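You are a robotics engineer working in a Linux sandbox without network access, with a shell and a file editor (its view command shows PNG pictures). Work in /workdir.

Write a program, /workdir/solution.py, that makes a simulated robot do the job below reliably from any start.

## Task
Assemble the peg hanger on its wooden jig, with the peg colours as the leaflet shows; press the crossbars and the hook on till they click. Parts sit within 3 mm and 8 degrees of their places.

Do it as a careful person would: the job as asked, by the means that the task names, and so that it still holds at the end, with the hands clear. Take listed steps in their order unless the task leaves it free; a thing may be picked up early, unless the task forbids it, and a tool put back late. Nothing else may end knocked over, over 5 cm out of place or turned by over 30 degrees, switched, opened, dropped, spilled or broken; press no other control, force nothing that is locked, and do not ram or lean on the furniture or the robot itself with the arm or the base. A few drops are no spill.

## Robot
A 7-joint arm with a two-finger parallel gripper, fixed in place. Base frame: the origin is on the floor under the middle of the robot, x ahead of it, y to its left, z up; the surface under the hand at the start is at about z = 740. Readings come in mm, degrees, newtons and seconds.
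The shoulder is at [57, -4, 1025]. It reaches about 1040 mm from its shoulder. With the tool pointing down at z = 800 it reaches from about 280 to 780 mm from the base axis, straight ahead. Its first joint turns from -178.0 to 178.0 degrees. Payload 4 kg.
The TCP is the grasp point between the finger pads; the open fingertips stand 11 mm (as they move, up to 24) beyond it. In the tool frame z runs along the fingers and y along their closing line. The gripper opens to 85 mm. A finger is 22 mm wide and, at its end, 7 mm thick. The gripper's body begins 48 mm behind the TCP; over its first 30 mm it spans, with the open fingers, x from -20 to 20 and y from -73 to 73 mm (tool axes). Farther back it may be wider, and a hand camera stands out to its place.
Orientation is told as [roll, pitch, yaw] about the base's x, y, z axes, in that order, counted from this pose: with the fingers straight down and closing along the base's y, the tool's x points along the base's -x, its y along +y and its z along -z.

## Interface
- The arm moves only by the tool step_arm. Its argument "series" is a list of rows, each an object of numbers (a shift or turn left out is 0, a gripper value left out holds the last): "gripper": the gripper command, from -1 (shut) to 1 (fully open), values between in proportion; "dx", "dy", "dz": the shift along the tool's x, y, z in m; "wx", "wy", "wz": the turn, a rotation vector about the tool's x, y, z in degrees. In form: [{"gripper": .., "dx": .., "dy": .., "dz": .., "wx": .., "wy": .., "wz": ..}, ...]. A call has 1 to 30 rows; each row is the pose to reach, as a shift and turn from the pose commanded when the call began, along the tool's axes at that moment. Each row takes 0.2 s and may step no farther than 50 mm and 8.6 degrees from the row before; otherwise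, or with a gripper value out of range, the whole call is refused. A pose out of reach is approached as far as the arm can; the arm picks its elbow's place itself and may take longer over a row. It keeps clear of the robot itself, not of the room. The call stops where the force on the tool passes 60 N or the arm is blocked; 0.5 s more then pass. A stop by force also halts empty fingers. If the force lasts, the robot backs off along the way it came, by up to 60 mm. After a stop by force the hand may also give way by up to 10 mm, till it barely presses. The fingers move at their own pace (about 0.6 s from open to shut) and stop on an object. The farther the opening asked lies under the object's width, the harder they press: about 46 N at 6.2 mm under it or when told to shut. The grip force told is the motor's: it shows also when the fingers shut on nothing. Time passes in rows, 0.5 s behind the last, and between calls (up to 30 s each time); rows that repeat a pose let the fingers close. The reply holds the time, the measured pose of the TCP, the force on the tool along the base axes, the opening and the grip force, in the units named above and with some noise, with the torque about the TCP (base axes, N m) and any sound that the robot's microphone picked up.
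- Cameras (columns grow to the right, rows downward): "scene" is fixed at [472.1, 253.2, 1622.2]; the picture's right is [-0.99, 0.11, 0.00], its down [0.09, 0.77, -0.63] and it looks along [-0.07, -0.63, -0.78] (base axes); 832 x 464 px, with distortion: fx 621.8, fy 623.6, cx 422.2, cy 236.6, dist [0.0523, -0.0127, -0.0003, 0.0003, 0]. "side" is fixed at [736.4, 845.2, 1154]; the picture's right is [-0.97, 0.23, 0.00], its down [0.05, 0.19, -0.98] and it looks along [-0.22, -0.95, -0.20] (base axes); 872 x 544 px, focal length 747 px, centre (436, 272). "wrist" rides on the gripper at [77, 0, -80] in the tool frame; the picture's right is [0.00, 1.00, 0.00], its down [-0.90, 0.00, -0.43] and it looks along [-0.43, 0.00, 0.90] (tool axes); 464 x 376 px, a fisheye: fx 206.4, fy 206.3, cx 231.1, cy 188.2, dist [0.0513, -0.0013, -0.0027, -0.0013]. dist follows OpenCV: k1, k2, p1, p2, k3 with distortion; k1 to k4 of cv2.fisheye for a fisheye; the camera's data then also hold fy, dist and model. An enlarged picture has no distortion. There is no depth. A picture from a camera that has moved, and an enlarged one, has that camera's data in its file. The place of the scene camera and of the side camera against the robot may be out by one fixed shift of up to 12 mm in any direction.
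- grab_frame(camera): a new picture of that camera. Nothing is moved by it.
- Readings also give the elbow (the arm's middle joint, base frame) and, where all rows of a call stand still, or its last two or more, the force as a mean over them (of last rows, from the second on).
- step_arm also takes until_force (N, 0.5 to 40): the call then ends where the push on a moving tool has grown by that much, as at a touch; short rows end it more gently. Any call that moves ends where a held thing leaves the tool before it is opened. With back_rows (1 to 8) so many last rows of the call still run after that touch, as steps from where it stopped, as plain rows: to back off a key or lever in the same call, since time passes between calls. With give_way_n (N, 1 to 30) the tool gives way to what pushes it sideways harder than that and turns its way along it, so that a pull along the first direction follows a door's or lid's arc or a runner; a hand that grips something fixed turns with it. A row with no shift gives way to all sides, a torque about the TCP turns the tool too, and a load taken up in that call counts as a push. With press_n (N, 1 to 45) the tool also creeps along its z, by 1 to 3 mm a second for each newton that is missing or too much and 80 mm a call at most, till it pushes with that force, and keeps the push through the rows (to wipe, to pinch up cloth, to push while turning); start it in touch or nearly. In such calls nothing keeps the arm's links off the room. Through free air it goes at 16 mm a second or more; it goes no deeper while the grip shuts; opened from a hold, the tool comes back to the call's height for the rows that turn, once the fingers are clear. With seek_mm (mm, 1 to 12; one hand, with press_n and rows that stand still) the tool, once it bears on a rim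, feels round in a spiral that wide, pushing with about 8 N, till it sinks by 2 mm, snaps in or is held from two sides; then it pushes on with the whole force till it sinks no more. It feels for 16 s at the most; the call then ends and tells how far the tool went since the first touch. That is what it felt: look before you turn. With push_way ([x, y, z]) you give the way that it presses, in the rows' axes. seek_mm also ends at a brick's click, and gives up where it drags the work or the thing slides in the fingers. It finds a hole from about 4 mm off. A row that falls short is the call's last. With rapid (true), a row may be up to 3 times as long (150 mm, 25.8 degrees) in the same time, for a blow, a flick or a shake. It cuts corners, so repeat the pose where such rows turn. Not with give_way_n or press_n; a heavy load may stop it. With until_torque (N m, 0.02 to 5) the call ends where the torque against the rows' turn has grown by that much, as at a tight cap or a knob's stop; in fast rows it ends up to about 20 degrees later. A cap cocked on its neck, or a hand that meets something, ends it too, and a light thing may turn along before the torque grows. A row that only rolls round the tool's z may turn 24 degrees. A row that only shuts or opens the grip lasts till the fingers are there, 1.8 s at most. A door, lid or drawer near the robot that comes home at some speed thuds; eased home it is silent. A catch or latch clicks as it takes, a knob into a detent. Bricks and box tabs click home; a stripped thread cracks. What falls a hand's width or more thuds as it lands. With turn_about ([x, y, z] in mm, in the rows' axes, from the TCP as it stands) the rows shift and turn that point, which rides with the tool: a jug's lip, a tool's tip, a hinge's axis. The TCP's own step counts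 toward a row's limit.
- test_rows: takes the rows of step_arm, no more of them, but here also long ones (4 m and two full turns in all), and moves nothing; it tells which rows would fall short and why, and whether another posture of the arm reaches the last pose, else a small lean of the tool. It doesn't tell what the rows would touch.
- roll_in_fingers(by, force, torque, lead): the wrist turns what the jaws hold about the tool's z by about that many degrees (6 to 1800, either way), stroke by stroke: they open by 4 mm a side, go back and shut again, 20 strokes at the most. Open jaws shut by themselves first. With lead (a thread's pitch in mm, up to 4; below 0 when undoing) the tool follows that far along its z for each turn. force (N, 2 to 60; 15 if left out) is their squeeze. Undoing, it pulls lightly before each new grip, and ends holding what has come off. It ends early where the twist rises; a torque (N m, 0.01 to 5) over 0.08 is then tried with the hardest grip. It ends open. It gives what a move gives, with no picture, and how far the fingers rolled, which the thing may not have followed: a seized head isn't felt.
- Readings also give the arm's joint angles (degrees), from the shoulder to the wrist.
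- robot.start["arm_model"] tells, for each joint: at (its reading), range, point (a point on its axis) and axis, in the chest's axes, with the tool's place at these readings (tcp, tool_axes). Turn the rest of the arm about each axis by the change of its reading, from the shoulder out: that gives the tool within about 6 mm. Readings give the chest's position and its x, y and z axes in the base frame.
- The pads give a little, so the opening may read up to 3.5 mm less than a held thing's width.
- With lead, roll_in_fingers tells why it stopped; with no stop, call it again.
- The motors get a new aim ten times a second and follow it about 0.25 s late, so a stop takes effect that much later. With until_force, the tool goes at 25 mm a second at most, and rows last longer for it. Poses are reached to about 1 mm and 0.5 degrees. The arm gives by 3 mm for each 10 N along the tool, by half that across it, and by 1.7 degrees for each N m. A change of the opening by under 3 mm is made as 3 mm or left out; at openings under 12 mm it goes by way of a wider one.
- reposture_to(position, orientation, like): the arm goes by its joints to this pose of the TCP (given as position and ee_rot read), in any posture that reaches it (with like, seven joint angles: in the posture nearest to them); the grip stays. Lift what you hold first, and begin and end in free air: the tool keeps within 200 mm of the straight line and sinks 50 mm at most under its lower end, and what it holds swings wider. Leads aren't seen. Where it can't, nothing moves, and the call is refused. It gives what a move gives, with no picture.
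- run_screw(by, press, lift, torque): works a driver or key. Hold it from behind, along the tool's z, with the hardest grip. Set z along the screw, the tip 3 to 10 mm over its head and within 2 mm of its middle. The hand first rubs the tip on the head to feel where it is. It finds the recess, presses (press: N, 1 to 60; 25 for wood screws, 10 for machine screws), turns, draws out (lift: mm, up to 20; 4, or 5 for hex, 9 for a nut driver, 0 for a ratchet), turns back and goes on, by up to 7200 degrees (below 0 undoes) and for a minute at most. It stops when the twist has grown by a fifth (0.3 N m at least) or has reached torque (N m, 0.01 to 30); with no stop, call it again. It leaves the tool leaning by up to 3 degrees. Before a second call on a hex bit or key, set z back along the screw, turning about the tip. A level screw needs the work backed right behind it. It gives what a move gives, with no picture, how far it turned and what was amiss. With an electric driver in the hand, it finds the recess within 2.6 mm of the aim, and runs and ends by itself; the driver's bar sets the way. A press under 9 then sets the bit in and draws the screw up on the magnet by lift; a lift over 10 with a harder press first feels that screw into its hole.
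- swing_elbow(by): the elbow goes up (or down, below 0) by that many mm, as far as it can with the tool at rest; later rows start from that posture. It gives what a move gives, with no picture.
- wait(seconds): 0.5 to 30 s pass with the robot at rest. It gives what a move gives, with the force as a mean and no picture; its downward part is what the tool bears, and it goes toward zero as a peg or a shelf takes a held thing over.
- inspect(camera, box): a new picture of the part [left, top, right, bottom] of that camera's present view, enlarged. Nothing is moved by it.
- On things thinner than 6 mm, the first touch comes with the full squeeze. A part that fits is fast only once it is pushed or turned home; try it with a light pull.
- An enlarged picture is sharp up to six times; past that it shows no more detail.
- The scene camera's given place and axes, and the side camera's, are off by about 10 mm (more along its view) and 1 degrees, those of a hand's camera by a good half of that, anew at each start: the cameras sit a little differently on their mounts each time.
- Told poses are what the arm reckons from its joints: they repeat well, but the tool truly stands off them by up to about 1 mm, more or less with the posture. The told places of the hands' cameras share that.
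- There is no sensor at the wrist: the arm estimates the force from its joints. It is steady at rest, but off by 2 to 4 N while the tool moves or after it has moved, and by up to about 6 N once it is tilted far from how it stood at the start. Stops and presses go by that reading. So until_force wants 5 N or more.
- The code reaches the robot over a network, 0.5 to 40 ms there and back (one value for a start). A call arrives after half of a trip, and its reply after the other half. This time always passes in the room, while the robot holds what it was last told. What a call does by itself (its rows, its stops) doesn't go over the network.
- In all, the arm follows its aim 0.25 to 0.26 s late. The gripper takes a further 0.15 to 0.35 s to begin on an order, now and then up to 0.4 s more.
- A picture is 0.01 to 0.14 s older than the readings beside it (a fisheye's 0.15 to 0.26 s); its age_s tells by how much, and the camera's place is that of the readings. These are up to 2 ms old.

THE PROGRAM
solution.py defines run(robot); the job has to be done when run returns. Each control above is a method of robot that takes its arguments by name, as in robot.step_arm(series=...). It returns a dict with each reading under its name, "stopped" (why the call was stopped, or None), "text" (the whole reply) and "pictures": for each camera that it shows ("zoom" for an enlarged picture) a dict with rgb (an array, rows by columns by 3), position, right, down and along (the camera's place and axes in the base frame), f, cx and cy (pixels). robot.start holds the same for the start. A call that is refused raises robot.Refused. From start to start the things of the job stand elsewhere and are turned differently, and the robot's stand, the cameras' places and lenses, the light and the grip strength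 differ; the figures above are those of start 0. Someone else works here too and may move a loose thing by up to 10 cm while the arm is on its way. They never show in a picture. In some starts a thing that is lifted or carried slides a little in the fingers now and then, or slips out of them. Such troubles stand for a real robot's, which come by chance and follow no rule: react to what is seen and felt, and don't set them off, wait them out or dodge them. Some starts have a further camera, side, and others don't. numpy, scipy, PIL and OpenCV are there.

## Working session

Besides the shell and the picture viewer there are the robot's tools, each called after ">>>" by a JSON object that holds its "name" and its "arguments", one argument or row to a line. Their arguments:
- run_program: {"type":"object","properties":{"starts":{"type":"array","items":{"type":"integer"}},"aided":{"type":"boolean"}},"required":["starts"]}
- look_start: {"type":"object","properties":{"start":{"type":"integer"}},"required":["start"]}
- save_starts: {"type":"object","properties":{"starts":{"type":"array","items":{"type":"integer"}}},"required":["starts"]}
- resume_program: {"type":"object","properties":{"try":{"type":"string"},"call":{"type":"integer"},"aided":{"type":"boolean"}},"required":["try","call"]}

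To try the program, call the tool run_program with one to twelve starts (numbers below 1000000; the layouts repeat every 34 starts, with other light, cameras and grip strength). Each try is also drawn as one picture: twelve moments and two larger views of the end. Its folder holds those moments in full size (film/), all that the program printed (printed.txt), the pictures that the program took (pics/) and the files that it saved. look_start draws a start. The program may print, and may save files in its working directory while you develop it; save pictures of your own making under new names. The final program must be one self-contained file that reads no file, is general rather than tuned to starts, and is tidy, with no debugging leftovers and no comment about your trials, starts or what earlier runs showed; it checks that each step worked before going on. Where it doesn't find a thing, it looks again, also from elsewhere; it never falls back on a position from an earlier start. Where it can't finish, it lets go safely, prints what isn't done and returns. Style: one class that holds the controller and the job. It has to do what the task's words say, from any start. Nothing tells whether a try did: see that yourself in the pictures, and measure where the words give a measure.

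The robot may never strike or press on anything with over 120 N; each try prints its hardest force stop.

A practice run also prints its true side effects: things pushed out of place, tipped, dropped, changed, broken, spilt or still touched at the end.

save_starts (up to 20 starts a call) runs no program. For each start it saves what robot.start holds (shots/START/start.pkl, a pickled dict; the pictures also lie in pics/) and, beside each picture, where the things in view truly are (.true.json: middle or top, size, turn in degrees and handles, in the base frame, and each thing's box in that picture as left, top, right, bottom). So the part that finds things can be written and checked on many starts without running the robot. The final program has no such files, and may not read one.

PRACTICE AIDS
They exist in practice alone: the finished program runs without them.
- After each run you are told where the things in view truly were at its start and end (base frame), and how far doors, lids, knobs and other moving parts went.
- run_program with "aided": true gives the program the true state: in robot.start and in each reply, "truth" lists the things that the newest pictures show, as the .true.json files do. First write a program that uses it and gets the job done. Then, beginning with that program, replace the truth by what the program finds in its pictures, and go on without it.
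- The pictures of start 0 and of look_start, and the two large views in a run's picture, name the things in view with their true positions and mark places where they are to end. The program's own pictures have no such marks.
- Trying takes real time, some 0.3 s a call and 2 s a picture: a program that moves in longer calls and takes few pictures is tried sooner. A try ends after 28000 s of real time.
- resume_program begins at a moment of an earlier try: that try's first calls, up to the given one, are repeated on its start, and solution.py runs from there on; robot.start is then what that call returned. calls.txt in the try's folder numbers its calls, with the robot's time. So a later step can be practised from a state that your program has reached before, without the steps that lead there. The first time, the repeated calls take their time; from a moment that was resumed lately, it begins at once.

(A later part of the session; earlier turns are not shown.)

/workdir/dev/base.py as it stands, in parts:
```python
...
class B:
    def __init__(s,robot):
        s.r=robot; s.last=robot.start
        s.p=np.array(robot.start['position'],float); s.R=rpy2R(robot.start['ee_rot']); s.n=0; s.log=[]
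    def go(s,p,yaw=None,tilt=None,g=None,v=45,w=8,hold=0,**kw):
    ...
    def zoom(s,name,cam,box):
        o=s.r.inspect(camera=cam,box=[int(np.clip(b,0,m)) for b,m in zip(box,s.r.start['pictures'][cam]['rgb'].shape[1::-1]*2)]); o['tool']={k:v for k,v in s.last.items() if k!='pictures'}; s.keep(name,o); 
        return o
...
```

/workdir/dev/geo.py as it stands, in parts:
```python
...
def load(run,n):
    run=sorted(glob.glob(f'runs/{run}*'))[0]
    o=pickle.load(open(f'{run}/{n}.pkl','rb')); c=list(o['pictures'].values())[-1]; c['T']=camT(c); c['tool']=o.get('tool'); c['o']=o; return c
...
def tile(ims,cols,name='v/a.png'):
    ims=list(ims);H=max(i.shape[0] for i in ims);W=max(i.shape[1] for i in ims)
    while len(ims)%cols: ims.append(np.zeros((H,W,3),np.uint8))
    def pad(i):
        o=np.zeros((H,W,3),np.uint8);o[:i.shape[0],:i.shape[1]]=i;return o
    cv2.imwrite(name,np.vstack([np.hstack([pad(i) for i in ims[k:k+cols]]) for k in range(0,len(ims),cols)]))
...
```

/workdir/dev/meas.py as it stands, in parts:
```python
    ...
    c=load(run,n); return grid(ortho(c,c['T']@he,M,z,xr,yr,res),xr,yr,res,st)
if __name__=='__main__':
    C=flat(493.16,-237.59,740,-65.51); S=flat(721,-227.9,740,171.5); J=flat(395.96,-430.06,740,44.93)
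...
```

View /workdir/v/a.png

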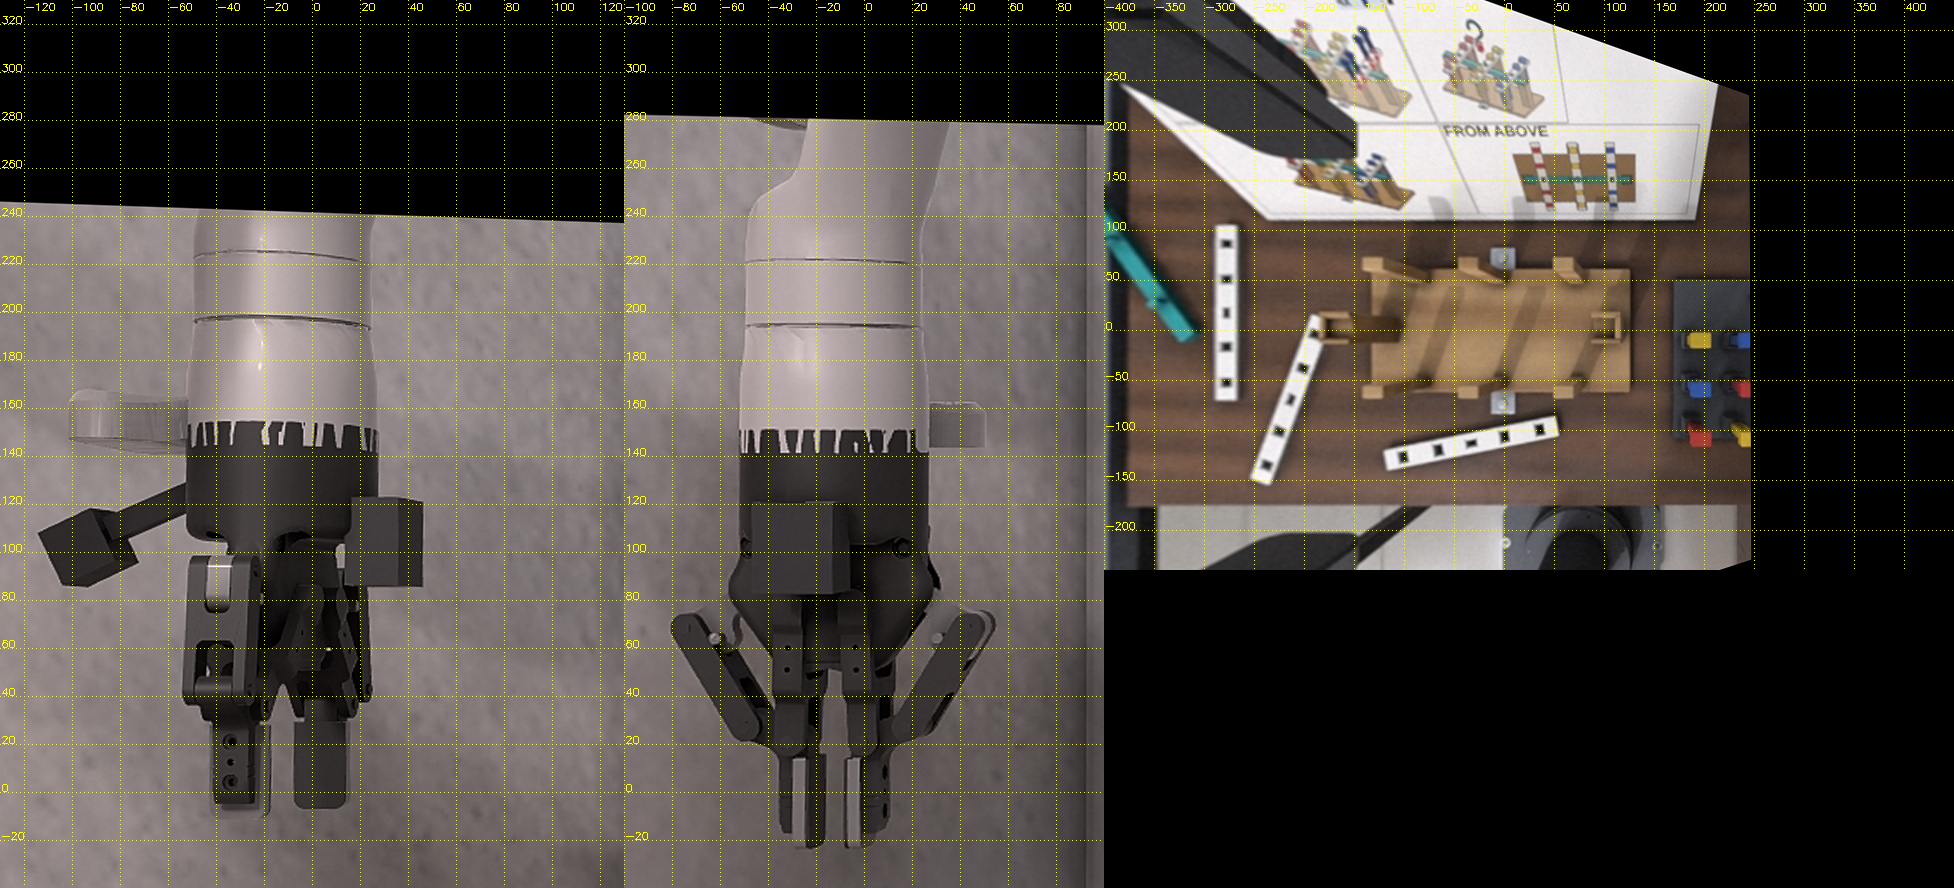

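```bash
cd /workdir; mkdir -p src; cat > src/a_models.py <<'E'
"""Assembles the peg hanger on its wooden jig.

The hand camera is calibrated on the jig, and every part is measured by fitting its outline to
the pictures: where it lies, how it sits in the fingers and where it has ended up.
Lengths are in mm, angles in degrees, poses are 4 x 4 matrices.
"""
import itertools
from types import SimpleNamespace

import cv2
import numpy as np
from numpy.linalg import inv, norm
from scipy.ndimage import gaussian_filter1d
from scipy.spatial.transform import Rotation

X, Y, Z = np.eye(3)


# ---------------------------------------------------------------------------------- geometry

def pose(at=(0, 0, 0), turn=(0, 0, 0)):
    """The pose with this origin and this rotation vector."""
    m = np.eye(4)
    m[:3, :3] = cv2.Rodrigues(np.radians(np.asarray(turn, float)))[0]
    m[:3, 3] = at
    return m


def frame(at, y, z):
    """The pose with this origin and z axis, and with its y axis as near to y as can be."""
    z = unit(z)
    x = unit(np.cross(y, z))
    m = pose(at)
    m[:3, :3] = np.column_stack([x, np.cross(z, x), z])
    return m


def unit(v):
    return np.asarray(v, float) / (norm(v) + 1e-12)


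def apply(m, points):
    return np.asarray(points, float) @ m[:3, :3].T + m[:3, 3]


def turn_of(m):
    return Rotation.from_matrix(m[:3, :3]).as_rotvec(degrees=True)


def nudged(m, step, pivot):
    """m shifted by step[:3] and turned by step[3:6] about the pivot."""
    return pose(pivot + step[:3], step[3:6]) @ pose(-pivot) @ m


def raised(m, height):
    return pose(Z * height) @ m


def backed(tool, distance):
    return tool @ pose(-Z * distance)


def angle(a, b, about):
    return np.degrees(np.arctan2(np.cross(a, b) @ about, a @ b))


def slant(direction, reference=Z):
    return np.degrees(np.arccos(np.clip(direction @ reference, -1, 1)))


CORNERS = np.array(list(itertools.product((-1, 1), repeat=3)), float)


def block(x, y, z, bevel=0.0):
    """A box between these limits; a single number stands for plus and minus that much."""
    limits = np.array([(-v, v) if np.isscalar(v) else sorted(v) for v in (x, y, z)], float)
    half, place = np.diff(limits)[:, 0] / 2, pose(limits.mean(1))
    points = np.vstack([CORNERS * (half - bevel * (1 - axis)) for axis in (X, Y, Z)])
    return SimpleNamespace(place=place, half=half, points=apply(place, np.unique(points, axis=0)))


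def rod(start, end, radius, bevel=0.0):
    """A cylinder between two points of the xz plane."""
    start, end = np.array(start, float), np.array(end, float)
    place, reach = frame((start + end) / 2, Y, end - start), norm(end - start) / 2
    rings = {(radius, reach - bevel), (radius - bevel, reach)}
    points = [(r * np.cos(a), r * np.sin(a), side * h) for r, h in rings for side in (-1, 1)
              for a in np.radians(np.arange(0, 360, 15))]
    return SimpleNamespace(place=place, half=np.array([radius, radius, reach]),
                           points=apply(place, points))


def boxes(solids, m=np.eye(4), grow=0.0):
    """The solids' bounding boxes at pose m, a row each: middle, half sizes and the three axes."""
    rows = []
    for solid in solids:
        place = m @ solid.place
        rows.append(np.vstack([place[:3, 3], solid.half + grow, place[:3, :3].T]))
    return np.array(rows).reshape(-1, 5, 3)


def moved(m, rows):
    return np.concatenate([apply(m, rows[:, :1]), rows[:, 1:2], rows[:, 2:] @ m[:3, :3].T], 1)


def corners(rows):
    return rows[:, :1] + (CORNERS * rows[:, 1:2]) @ rows[:, 2:]


def gap(first, second, most=25.0):
    """A lower bound of the distance between two sets of boxes; negative where they overlap."""
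    spans = [np.einsum("ni,nij->nj", rows[:, 1], abs(rows[:, 2:])) for rows in (first, second)]
    apart = abs(first[:, None, 0] - second[None, :, 0]) - spans[0][:, None] - spans[1][None]
    i, j = np.nonzero(apart.max(2) < most)
    if not len(i):
        return most
    a, b = first[i], second[j]
    crossed = np.cross(a[:, 2:, None], b[:, None, 2:]).reshape(-1, 9, 3)
    axes = np.concatenate([a[:, 2:], b[:, 2:], crossed], 1)
    length = norm(axes, axis=2)
    room = abs(np.einsum("nkj,nj->nk", axes, a[:, 0] - b[:, 0]))
    for rows in (a, b):
        room -= np.einsum("nki,ni->nk", abs(axes @ rows[:, 2:].transpose(0, 2, 1)), rows[:, 1])
    room = np.where(length > 1e-3, room / np.maximum(length, 1e-3), -np.inf)
    return min(most, room.max(1).min())


def hidden(eye, points, rows):
    """Which points have one of the boxes between them and the eye."""
    start = np.einsum("nij,nj->ni", rows[:, 2:], eye - rows[:, 0])[:, None]
    way = (points - eye) @ rows[:, 2:].transpose(0, 2, 1) + 1e-9
    a, b = (-rows[:, 1:2] - start) / way, (rows[:, 1:2] - start) / way
    enter, leave = np.minimum(a, b).max(2), np.maximum(a, b).min(2)
    return ((enter < leave) & (leave > 0) & (enter < 1 - 2.5 / norm(points - eye, axis=1))).any(0)


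# ---------------------------------------------------------------------------------- the robot

TOOL_DOWN = np.diag([-1.0, 1, -1, 1])
MOUNT = frame((77, 0, -80), (-0.9029, 0, -0.4299), (-0.4299, 0, 0.9029))
UPPER_ARM, FOREARM, HAND_LENGTH = 421.0, 314.5, 309.5
PAD_WIDTH = 22.0


def tip_reach(opening):
    """How far the fingertips stand beyond the TCP."""
    return np.sqrt(57.15 ** 2 - (opening / 2 - 5.5) ** 2) - 33.1


def finger_boxes(opening):
    tip, face = tip_reach(opening), opening / 2
    solids = [block(20, max(68, min(face + 46, 73)), (-82, -48))]
    for side in (-1, 1):
        for width, inner, outer, near, far in ((11, 0, 7.5, 0, 38), (8, 7.5, 14.5, 6, 40),
                                               (19.5, 0.5, 31, 38, 58), (19.5, 0.5, 46, 52, 72)):
            limits = side * (face + inner), side * min(face + outer, 73)
            solids.append(block(width, limits, (tip - far, tip - near)))
    return boxes(solids)


HAND_BOXES = boxes([block(22, 46, (-105, -80)), block(41, 41, (-250, -102)),
                    block(58, 58, (-360, -250)), block((-58, -30), 18, (-124, -80)),
                    block((50, 107), 21, (-124, -79)), block((39, 90), 48, (-169, -139))])


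# ---------------------------------------------------------------------------------- the things

def shape(name, colour, solids, on=(), off=(), rests=(), variants=(), sites=(), **traits):
    """What is known of a kind of thing.

    on and off are points that do and don't show its colour, rests the ways that it comes to lie,
    variants the poses that look alike from afar, and sites the places where it can be gripped.
    """
    points = np.vstack([solid.points for solid in solids])
    kind = SimpleNamespace(name=name, colour=colour, solids=solids, points=points,
                           boxes=boxes(solids), middle=(points.min(0) + points.max(0)) / 2,
                           on=np.array(on, float), off=np.array(off, float), sites=sites,
                           rests=[pose(turn=turn) for turn in rests or [(0, 0, 0)]],
                           variants=[np.eye(4), *variants], top_face_only=False, round=False)
    vars(kind).update(traits)
    return kind


def site(at, across, width, depth, cost=0.0, spare=10.0):
    """A grip about a point: the closing line, and how far the pads reach down past the point."""
    return SimpleNamespace(at=np.array(at, float), across=unit(across), width=width, depth=depth,
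                           cost=cost, opening=width + spare)


def spun(about, turn):
    return pose(about, turn) @ pose(-np.array(about, float))


def grid(xs, ys, zs):
    return list(itertools.product(xs, ys, zs))


BAR_PLACES = (75, 0, -75)
PEG_PLACES = (-68, -33, 33, 68)
CRADLE_FLOOR, SPINE_HEIGHT, BAR_HEIGHT, PEG_SHANK = 70.0, 10.0, 8.0, 57.0

JIG = shape(
    "jig", "wood",
    [block(125.8, 60, (8, 8.1))]
    + [block((x - 7.9, x + 7.9), (y - 4.9, y + 4.9), (8, 80), 0.5)
       for x in BAR_PLACES for y in (-50.5, 50.5)]
    + [block((side * 98.6, side * 119.2), 12.4, (8, 77.8)) for side in (-1, 1)],
    on=grid(range(-110, 111, 44), (-45, 0, 45), [8]),
    off=grid(range(-110, 111, 44), (-85, 85), [8]) + grid((-150, 150), (-45, 0, 45), [8]))
JIG_BOXES = np.vstack([JIG.boxes[1:7], boxes(
    [block(126, 60, (0, 8)), block(11.5, 83, (0, 4.5))]
    + [block((side * 98.5, side * 119.3), 12.5, (8, CRADLE_FLOOR)) for side in (-1, 1)]
    + [block((side * 98.5, side * 119.3), (edge * 8.3, edge * 12.5), (CRADLE_FLOOR, 78))
       for side in (-1, 1) for edge in (-1, 1)])])
RACK_BOXES = boxes([block(80, (-100, 60), (0, 6))]
                   + [block((x - 9, x + 9), (y - 8, y + 8), (6, 31))
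                      for x in (-60, -20, 20, 60) for y in (-40, 0, 40)])

LEAFLET = shape(
    "leaflet", "white", [block(211, (-0.1, 0), (0, 305))],
    on=grid(range(-200, 201, 50), [0], [8]) + grid((-203, 203), [0], (40, 80)),
    off=grid(range(-200, 201, 50), [10], [-4]) + grid((-221, 221), [0], (10, 40, 80)),
    rests=[(30, 0, 0)])

SPINE = shape(
    "spine", "teal",
    [block(115, 8, (0, SPINE_HEIGHT), 0.3), rod((0, 0, 17), (0, 0, 29), 2, 0.6)]
    + [block((x - 3, x + 3), 5, (9, 17.5), 0.6) for x in BAR_PLACES],
    on=grid(np.linspace(-110, 110, 12), [0], [8]),
    off=grid(range(-100, 101, 50), (-16, 16), [8]) + grid((-123, 123), (-3, 0, 3), [8]),
    rests=[(0, 0, 0)], variants=[spun((0, 0, 7), X * roll) for roll in (90, -90)],
    sites=[site((x, 0, 5), Y, 16, 3, abs(x) / 8) for x in (0, -25, 25, -50, 50, -75, 75)])

CROSSBAR = shape(
    "crossbar", "white", [block(85, 9.5, (0, BAR_HEIGHT))],
    on=grid((-80, 80, -56, 56, -46, 46, -21, 21, -12, 12), [0], [7]),
    off=grid(range(-70, 71, 35), (-16, 16), [7]) + grid((-92, 92, *PEG_PLACES), [0], [7]),
    rests=[(0, 0, 0)], variants=[spun((0, 0, 9.5), X * 90)], top_face_only=True,
    sites=[site((x, 0, 4), Y, 19, 2, abs(x) / 2) for x in (0, -20, 20, -50, 50)])


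def peg_shape(colour):
    return shape(
        colour + " peg", colour,
        [block(8, 6, (PEG_SHANK, 66), 0.6), block(5, 4, (0, PEG_SHANK + 1))],
        on=grid([0], [0], (62, 30, 54, 46, 38)),
        off=grid((-14, 14), [0], [62]) + grid([0], (-13, 13), [62]),
        rests=[(0, 0, 0), (-88, 0, 0), (0, 87, 0)],
        variants=[spun((0, 0, 33), Z * turn) for turn in (90, 45, -45)],
        sites=[site((0, 0, 61.5), Y, 12, 2.5, 0, 9), site((0, 0, 61.5), X, 16, 2.5, 10, 9)])


RING = np.array([0, 0, 56.0])
RING_RADIUS, WIRE_RADIUS = 18.0, 3.0


def ring_ray(degrees):
    return X * np.sin(np.radians(degrees)) + Z * np.cos(np.radians(degrees))


WIRE = [Z * 19, Z * 30] + [RING + RING_RADIUS * ring_ray(a) for a in range(-112, 113, 32)]
HOOK = shape(
    "hook", "teal",
    [rod((0, 0, 0), (0, 0, 20), 8, 0.8)]
    + [rod(a, b, WIRE_RADIUS) for a, b in zip(WIRE, WIRE[1:])],
    on=[Z * 10, WIRE[5], Z * 4, Z * 16, (WIRE[1] + WIRE[2]) / 2] + WIRE[1:],
    off=[RING, RING + 8 * Z, RING - 8 * X, Z * -7, Z * 84, (13, 0, 32), (-14, 0, 25)],
    rests=[(0, 0, 0), (95, 0, 0), (-95, 0, 0)], round=True,
    sites=[site((0, 0, 12), X, 16, 7), site((0, 0, 17), X, 16, 7.3, 2),
           site((0, 0, 68), Y, 6, 14, 0, 16)]
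    + [site(RING + 15.6 * ring_ray(a), ring_ray(a), 11, 2.5, 12, 8) for a in range(-75, 76, 15)])


def colour_map(rgb, colour):
    """How much each pixel looks like that colour, from 0 to 1."""
    r, g, b = cv2.split(cv2.GaussianBlur(rgb, (0, 0), 0.7))
    top = np.maximum(np.maximum(r, g), b) + 12
    if colour == "white":
        low = np.minimum(np.minimum(r, g), b)
        return np.clip((low / max(np.percentile(low, 99), 150) - 0.35) / 0.45, 0, 1)
    if colour == "wood":
        return np.clip((g - b - abs(r + b - 2 * g) / 2 - 8) / 20, 0, 1)
    lead, low, high = {
        "teal": (np.minimum(g, b) - r - abs(g - b), 0.12, 0.36),
        "red": (r - np.maximum(g, b), 0.34, 0.52),
        "yellow": (np.minimum(r, g) - b, 0.34, 0.52),
        "blue": (b - np.maximum(r, g), 0.16, 0.36),
        "brown": (r - b, 0.10, 0.22)}[colour]
    return np.clip((lead / top - low) / (high - low), 0, 1)


class Trouble(Exception):
    """A step did not go as planned."""

E
cat > src/c_see.py <<'E'

    # ------------------------------------------------------------------------------ seeing

    def view_of(self, picture, on_hand=True):
        """A picture with its camera; a hand picture keeps the pose of the tool instead."""
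        camera = frame(picture["position"], picture["down"], picture["along"])
        view = SimpleNamespace(rgb=picture["rgb"].astype(np.float32), f=picture["f"], maps={},
                               centre=np.array([picture["cx"], picture["cy"]]), camera=camera,
                               tool=None, opening=self.opening)
        if on_hand:
            view.tool = camera @ inv(MOUNT)
            view.tool[:3, 3] = self.tool[:3, 3]
        return view

    def camera_of(self, view):
        return view.camera if view.tool is None else view.tool @ self.mount

    @staticmethod
    def pixels(view, seen):
        """Where points given in the camera's frame fall in the picture."""
        return seen[..., :2] / np.maximum(seen[..., 2:], 1) * view.f + view.centre

    @staticmethod
    def coloured(view, colour):
        if colour not in view.maps:
            view.maps[colour] = colour_map(view.rgb, colour)
        return view.maps[colour]

    def look(self, points, margin=8.0):
        """An enlarged hand picture that takes in these points and a margin round them."""
        lens = self.robot.start["pictures"]["wrist"]
        height, width = lens["rgb"].shape[:2]
        points = (np.asarray(points)[:, None] + CORNERS * margin).reshape(-1, 3)
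        seen = apply(inv(self.tool @ self.mount), points)
        off_axis = np.maximum(norm(seen[:, :2], axis=1), 1e-6)
        theta = np.minimum(np.arctan2(off_axis, seen[:, 2]), np.radians(50))
        spots = seen[:, :2] * (lens["f"] * theta * (1 + lens["dist"][0] * theta ** 2)
                               / off_axis)[:, None] + (lens["cx"], lens["cy"])
        middle, half = (spots.min(0) + spots.max(0)) / 2, np.maximum(np.ptp(spots, axis=0) / 2, 30)
        box = np.clip([*(middle - half), *(middle + half)], 0, [width, height] * 2)
        reply = self.robot.inspect(camera="wrist", box=[int(v) for v in box])
        return self.view_of(reply["pictures"]["zoom"])

    def outline(self, kind, m, view, screens):
        """Points on the thing's visible outline, their pixels and their outward directions."""
        camera = self.camera_of(view)
        to_camera = inv(camera) @ m
        pieces = []
        for solid in kind.solids:
            points = solid.points
            if kind.top_face_only:
                axis = abs(m[2, :3]).argmax()
                points = points[(points[:, axis] - kind.middle[axis]) * m[2, axis] > 0]
            seen = apply(to_camera, points)
            if seen[:, 2].min() < 20:
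                continue
            spots = self.pixels(view, seen)
            order = cv2.convexHull(spots.astype(np.float32), returnPoints=False)[:, 0]
            sides = np.roll(spots[order], -1, 0) - spots[order]
            lengths = norm(sides, axis=1) + 1e-9
            outward = sides[:, ::-1] * (1, -1) / lengths[:, None]
            marks = np.arange(1.0, lengths.sum(), max(4.0, lengths.sum() / 400))
            side = np.searchsorted(np.cumsum(lengths), marks)
            share = ((marks - np.cumsum(lengths)[side]) / lengths[side] + 1)[:, None]
            samples = points[order][side] * (1 - share) + points[np.roll(order, -1)][side] * share
            pieces.append((samples, outward[side], outward, (outward * spots[order]).sum(1)))
        if not pieces:
            return np.zeros((0, 3)), np.zeros((0, 2)), np.zeros((0, 2))
        points, normals = (np.vstack([piece[k] for piece in pieces]) for k in (0, 1))
        spots = self.pixels(view, apply(to_camera, points))
        keep = ((spots > 4) & (spots < np.array(view.rgb.shape[1::-1]) - 5)).all(1)
        for _, _, outward, offsets in pieces:
            keep &= ((spots + 2 * normals) @ outward.T - offsets).max(1) > 0
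        if view.tool is not None:
            screens = np.vstack([screens, moved(view.tool, finger_boxes(view.opening))])
        keep[keep] = ~hidden(camera[:3, 3], apply(m, points[keep]), screens)
        return points[keep], spots[keep], normals[keep]

    def edges(self, view, colour, spots, normals, reach):
        """Looks across an outline for the edge where the colour ends; gives offset and success."""
        steps = np.arange(-reach - 4, reach + 4.1, 0.5, dtype=np.float32)
        across = spots[:, None] + normals[:, None] * steps[:, None]
        along = (normals[:, ::-1] * (1, -1))[:, None]

        def profile(image):
            return sum(cv2.remap(image, (across + k * along).astype(np.float32), None,
                                 cv2.INTER_LINEAR, borderMode=cv2.BORDER_REPLICATE)
                       for k in (-1.5, 0, 1.5)) / 3

        slope = 2 * norm(gaussian_filter1d(profile(view.rgb), 1.6, axis=1, order=1), axis=2)
        share = profile(self.coloured(view, colour))
        drop = share[:, 2:-14] - share[:, 14:-2]
        before, peak, after = slope[:, 7:-9], slope[:, 8:-8], slope[:, 9:-7]
        is_edge = (peak >= before) & (peak > after) & (peak > 3) & (drop > 0.15)
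        merit = is_edge * np.sqrt(peak) * drop * (1 - 0.5 * abs(steps[8:-8]) / reach)
        best = np.arange(len(spots)), merit.argmax(1)
        bend = np.minimum(before[best] - 2 * peak[best] + after[best], -1e-6)
        return steps[8:-8][best[1]] + (before[best] - after[best]) / (4 * bend), merit[best] > 0

    def fit(self, kind, guess, views, spread, screens, reach=5.0, axes=np.eye(4), calibrate=False):
        """Fits the thing's outline to the views; gives its pose and the share of it that was seen.

        spread tells how far the guess may be off, in shifts and turns along the given axes.
        With calibrate, the camera's place on the hand is fitted too.
        """
        local, mount = inv(axes) @ guess, self.mount
        pivot = apply(local, kind.middle)
        spread = np.array([*spread, 0.3] + [6, 6, 6, 0.7, 0.7, 0.7] * calibrate, float)

        def place(x):
            if calibrate:
                self.mount = mount @ pose(x[7:10], x[10:])
            return axes @ nudged(local, x, pivot)

        def misses(x, found):
            m = place(x)
            return np.concatenate([
                ((self.pixels(view, apply(inv(self.camera_of(view)) @ m, points)) - targets)
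                 * normals).sum(1) + x[6] for view, points, targets, normals, _ in found])

        x, support = np.zeros(len(spread)), 0.0
        for span in np.geomspace(reach, 0.6, 3 + int(np.log2(reach))):
            m, found, total = place(x), [], 0
            for view in views:
                points, spots, normals = self.outline(kind, m, view, screens)
                if len(points) < 8:
                    continue
                scale = view.f / np.median(apply(inv(self.camera_of(view)) @ m, points)[:, 2])
                offsets, good = self.edges(view, kind.colour, spots, normals,
                                           int(max(3, span * scale)))
                targets = spots + normals * offsets[:, None]
                found.append((view, points[good], targets[good], normals[good],
                              np.full(good.sum(), max(scale, 2.5))))
                total += len(points)
            if sum(len(entry[1]) for entry in found) < 15:
                return place(np.zeros(len(spread))), 0.0
            scales = np.concatenate([entry[4] for entry in found])
            for width in (span / 2, span / 4, span / 4):
                miss = misses(x, found)
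                slopes = np.column_stack([(misses(x + 0.01 * step, found) - miss) / 0.01
                                          for step in np.eye(len(x))])
                weights = 1 / (1 + (miss / scales / width) ** 2) / (0.4 * scales) ** 2
                x -= np.linalg.solve((slopes.T * weights) @ slopes + np.diag(spread ** -2),
                                     (slopes.T * weights) @ miss + x / spread ** 2)
            support = (abs(misses(x, found)) < 0.5 * scales).sum() / total
        return place(x), support

    def evidence(self, views, colour, space, masked=()):
        """For each cell of a space, the share of the views that show that colour there."""
        votes, voters = np.zeros((2, *space.size[::-1]), np.float32)
        for view in views:
            to_camera = inv(self.camera_of(view))
            clear = np.ones(view.rgb.shape[:2], np.float32)
            fingers = [] if view.tool is None else moved(view.tool, finger_boxes(view.opening))
            for box in corners(np.array([*fingers, *masked]).reshape(-1, 5, 3)):
                spots = np.clip(self.pixels(view, apply(to_camera, box)), -9000, 9000)
                cv2.fillConvexPoly(clear, cv2.convexHull(spots.astype(np.int32)), 0)
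            lens = np.array([[view.f, 0, view.centre[0]], [0, view.f, view.centre[1]], [0, 0, 1]])
            cells = lens @ (to_camera @ space.origin)[:3] * (*space.step, 1)
            layers = np.dstack([self.coloured(view, colour) * clear, clear])
            for level in range(space.size[2]):
                plane = np.column_stack([cells[:, :2], cells[:, 3] + level * cells[:, 2]])
                flat = cv2.warpPerspective(layers, plane, tuple(space.size[:2]),
                                           flags=cv2.INTER_LINEAR | cv2.WARP_INVERSE_MAP)
                votes[level] += flat[..., 0]
                voters[level] += flat[..., 1]
        return votes / np.maximum(voters, min(len(views), 1.6))

    @staticmethod
    def best_match(kind, volume, space, turns):
        """The pose at which the thing's colour pattern fits the evidence best, and its score.

        turns lists orientations, each with a handicap; lying on the table earns a small bonus.
        """
        cells = np.argwhere(volume > 0.55)[:, ::-1]
        cells = cells[::max(1, len(cells) // 12000)]
        limit = np.array(space.size) - 1

        def sample(spots):
            inside = np.clip(spots, 0, limit)
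            return volume[inside[..., 2], inside[..., 1], inside[..., 0]]

        best = -1.0, None
        for turn, handicap in turns:
            on, off = (np.rint(apply(turn, points - kind.on[0]) / space.step).astype(int)
                       for points in (kind.on, kind.off))
            left = cells[sample(cells + on[1]) > 0.3]
            left = left[sample(left + on[-1]) > 0.2]
            if not len(left):
                continue
            scores = (sample(left[:, None] + on).mean(1) - 0.7 * sample(left[:, None] + off).mean(1)
                      - handicap)
            lowest = left[:, 2] * space.step[2] + apply(turn, kind.points - kind.on[0])[:, 2].min()
            scores -= 0.06 * (lowest > 9) + 0.03 * np.maximum(-lowest - 4, 0)
            k = scores.argmax()
            if scores[k] > best[0]:
                best = scores[k], space.origin @ pose(left[k] * space.step) @ turn @ pose(-kind.on[0])
        return best

    @staticmethod
    def turns_of(kind, leans=(0,)):
        """The orientations in which to search for a thing."""
        long_axis = np.eye(3)[np.ptp(kind.points, axis=0).argmax()]
        turns = []
        for rest in kind.rests:
            hinge = unit(np.cross(apply(rest, long_axis), Z))
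            for lean in leans if hinge.any() else (0,):
                turns += [(pose(turn=Z * yaw) @ pose(turn=hinge * lean) @ rest, 0.08 * (lean != 0))
                          for yaw in range(0, 360, 5)]
        return turns
E
cat > dev/t_see.py <<'E'
import sys,pickle,glob,time,json
src=open('src/a_models.py').read()+'\nclass Job:\n'+open('src/c_see.py').read()
exec(compile(src,'src','exec'))
np.set_printoptions(suppress=True,linewidth=200,precision=2)
def toolpose(t):
    m=pose(t['position']); m[:3,:3]=Rotation.from_euler('xyz',t['ee_rot'],degrees=True).as_matrix(); return m@TOOL_DOWN
def getview(j,f):
    o=pickle.load(open(f,'rb')); j.tool=toolpose(o['tool']); j.opening=o['tool']['opening']; return j.view_of(o['pictures']['zoom'])
NONE=np.zeros((0,5,3))
def overlay(j,kind,m,v,screens=NONE,sc=1.3,im=None):
    if im is None: im=cv2.resize(v.rgb[:,:,::-1].astype(np.uint8),None,fx=sc,fy=sc,interpolation=cv2.INTER_CUBIC)
    p,s,n=j.outline(kind,m,v,screens)
    if len(s):
        o,g=j.edges(v,kind.colour,s,n,3)
        for (x,y),gg in zip((s+.5)*sc-.5,g&(abs(o)<1.5)): cv2.circle(im,(int(round(x)),int(round(y))),1 if not gg else 0,(0,255,0) if gg else (255,0,255),-1)
    return im
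sys.path.insert(0,'dev'); from geo import tile
if __name__=='__main__':
  ims=[]
  for r in ['007_start2','007_start4','007_start8','008_start10','008_start12','008_start16','008_start17','008_start29']:
    j=Job(); j.mount=MOUNT; s,J=pickle.load(open(f'runs/{r}/meta.pkl','rb'))
    V=[getview(j,f'runs/{r}/j{k}.pkl') for k in range(6)]
    t=time.time(); G=pose(J,Z*45)
    m,sup=j.fit(JIG,G,V,[10,10,5,.3,.3,3],NONE,reach=14,calibrate=True)
    d=inv(MOUNT)@j.mount
    print(r,round(sup,2),m[:3,3]-J,turn_of(m),d[:3,3],turn_of(d),round(time.time()-t,1),[round(j.fit(JIG,m,[v],[.01]*6,NONE,reach=1)[1],2) for v in V])
    pickle.dump((m,j.mount),open(f'runs/{r}/cal.pkl','wb'))
    if len(ims)<6: ims.append(overlay(j,JIG,m,V[len(ims)]))
  tile(ims,3)
E
python3 dev/t_see.py
```

```text
007_start2 0.92 [ 0.31  1.82 -0.28] [ 0.19  0.   45.04] [ 4.78  0.14 -3.69] [-0.01 -0.18 -0.07] 0.2 [np.float64(0.95), np.float64(0.97), np.float64(0.79), np.float64(0.96), np.float64(0.96), np.float64(0.89)]
007_start4 0.9 [ 0.59  0.44 -0.64] [-0.   -0.06 45.17] [0.56 0.64 7.14] [-0.22 -0.29 -0.51] 0.2 [np.float64(0.97), np.float64(0.98), np.float64(0.67), np.float64(0.93), np.float64(0.95), np.float64(0.94)]
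007_start8 0.94 [-0.31 -0.4  -0.03] [-0.02  0.17 45.43] [-0.28  5.33 -8.28] [-0.14 -0.19 -0.1 ] 0.2 [np.float64(0.99), np.float64(0.97), np.float64(0.91), np.float64(0.99), np.float64(0.98), np.float64(0.82)]
008_start10 0.93 [-0.16  0.87 -0.4 ] [ 0.15 -0.13 44.67] [2.34 3.03 0.64] [-0.03  0.13  0.31] 0.2 [np.float64(0.96), np.float64(0.99), np.float64(0.84), np.float64(0.98), np.float64(0.99), np.float64(0.81)]
008_start12 0.93 [-0.27 -0.03  0.02] [ 0.02  0.04 44.99] [4.47 3.57 1.83] [ 0.03 -0.21 -0.09] 0.2 [np.float64(0.99), np.float64(0.97), np.float64(0.86), np.float64(0.98), np.float64(0.97), np.float64(0.84)]
008_start16 0.92 [ 0.02  0.59 -0.08] [ 0.05  0.06 45.1 ] [ 3.43 -2.88  4.99] [0.71 0.57 0.11] 0.2 [np.float64(0.97), np.float64(0.98), np.float64(0.9), np.float64(0.94), np.float64(0.97), np.float64(0.8)]
008_start17 0.93 [-0.2  -0.01 -0.27] [ 0.06  0.06 45.2 ] [-1.39  0.46  1.55] [ 0.88  0.95 -0.53] 0.2 [np.float64(0.97), np.float64(0.97), np.float64(0.9), np.float64(0.95), np.float64(0.96), np.float64(0.82)]
008_start29 0.96 [0.3  0.42 0.25] [ 0.03 -0.08 45.08] [-3.89  0.45  5.74] [ 0.01 -0.05 -0.43] 0.2 [np.float64(0.99), np.float64(0.97), np.float64(0.88), np.float64(0.97), np.float64(0.97), np.float64(0.96)]
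```

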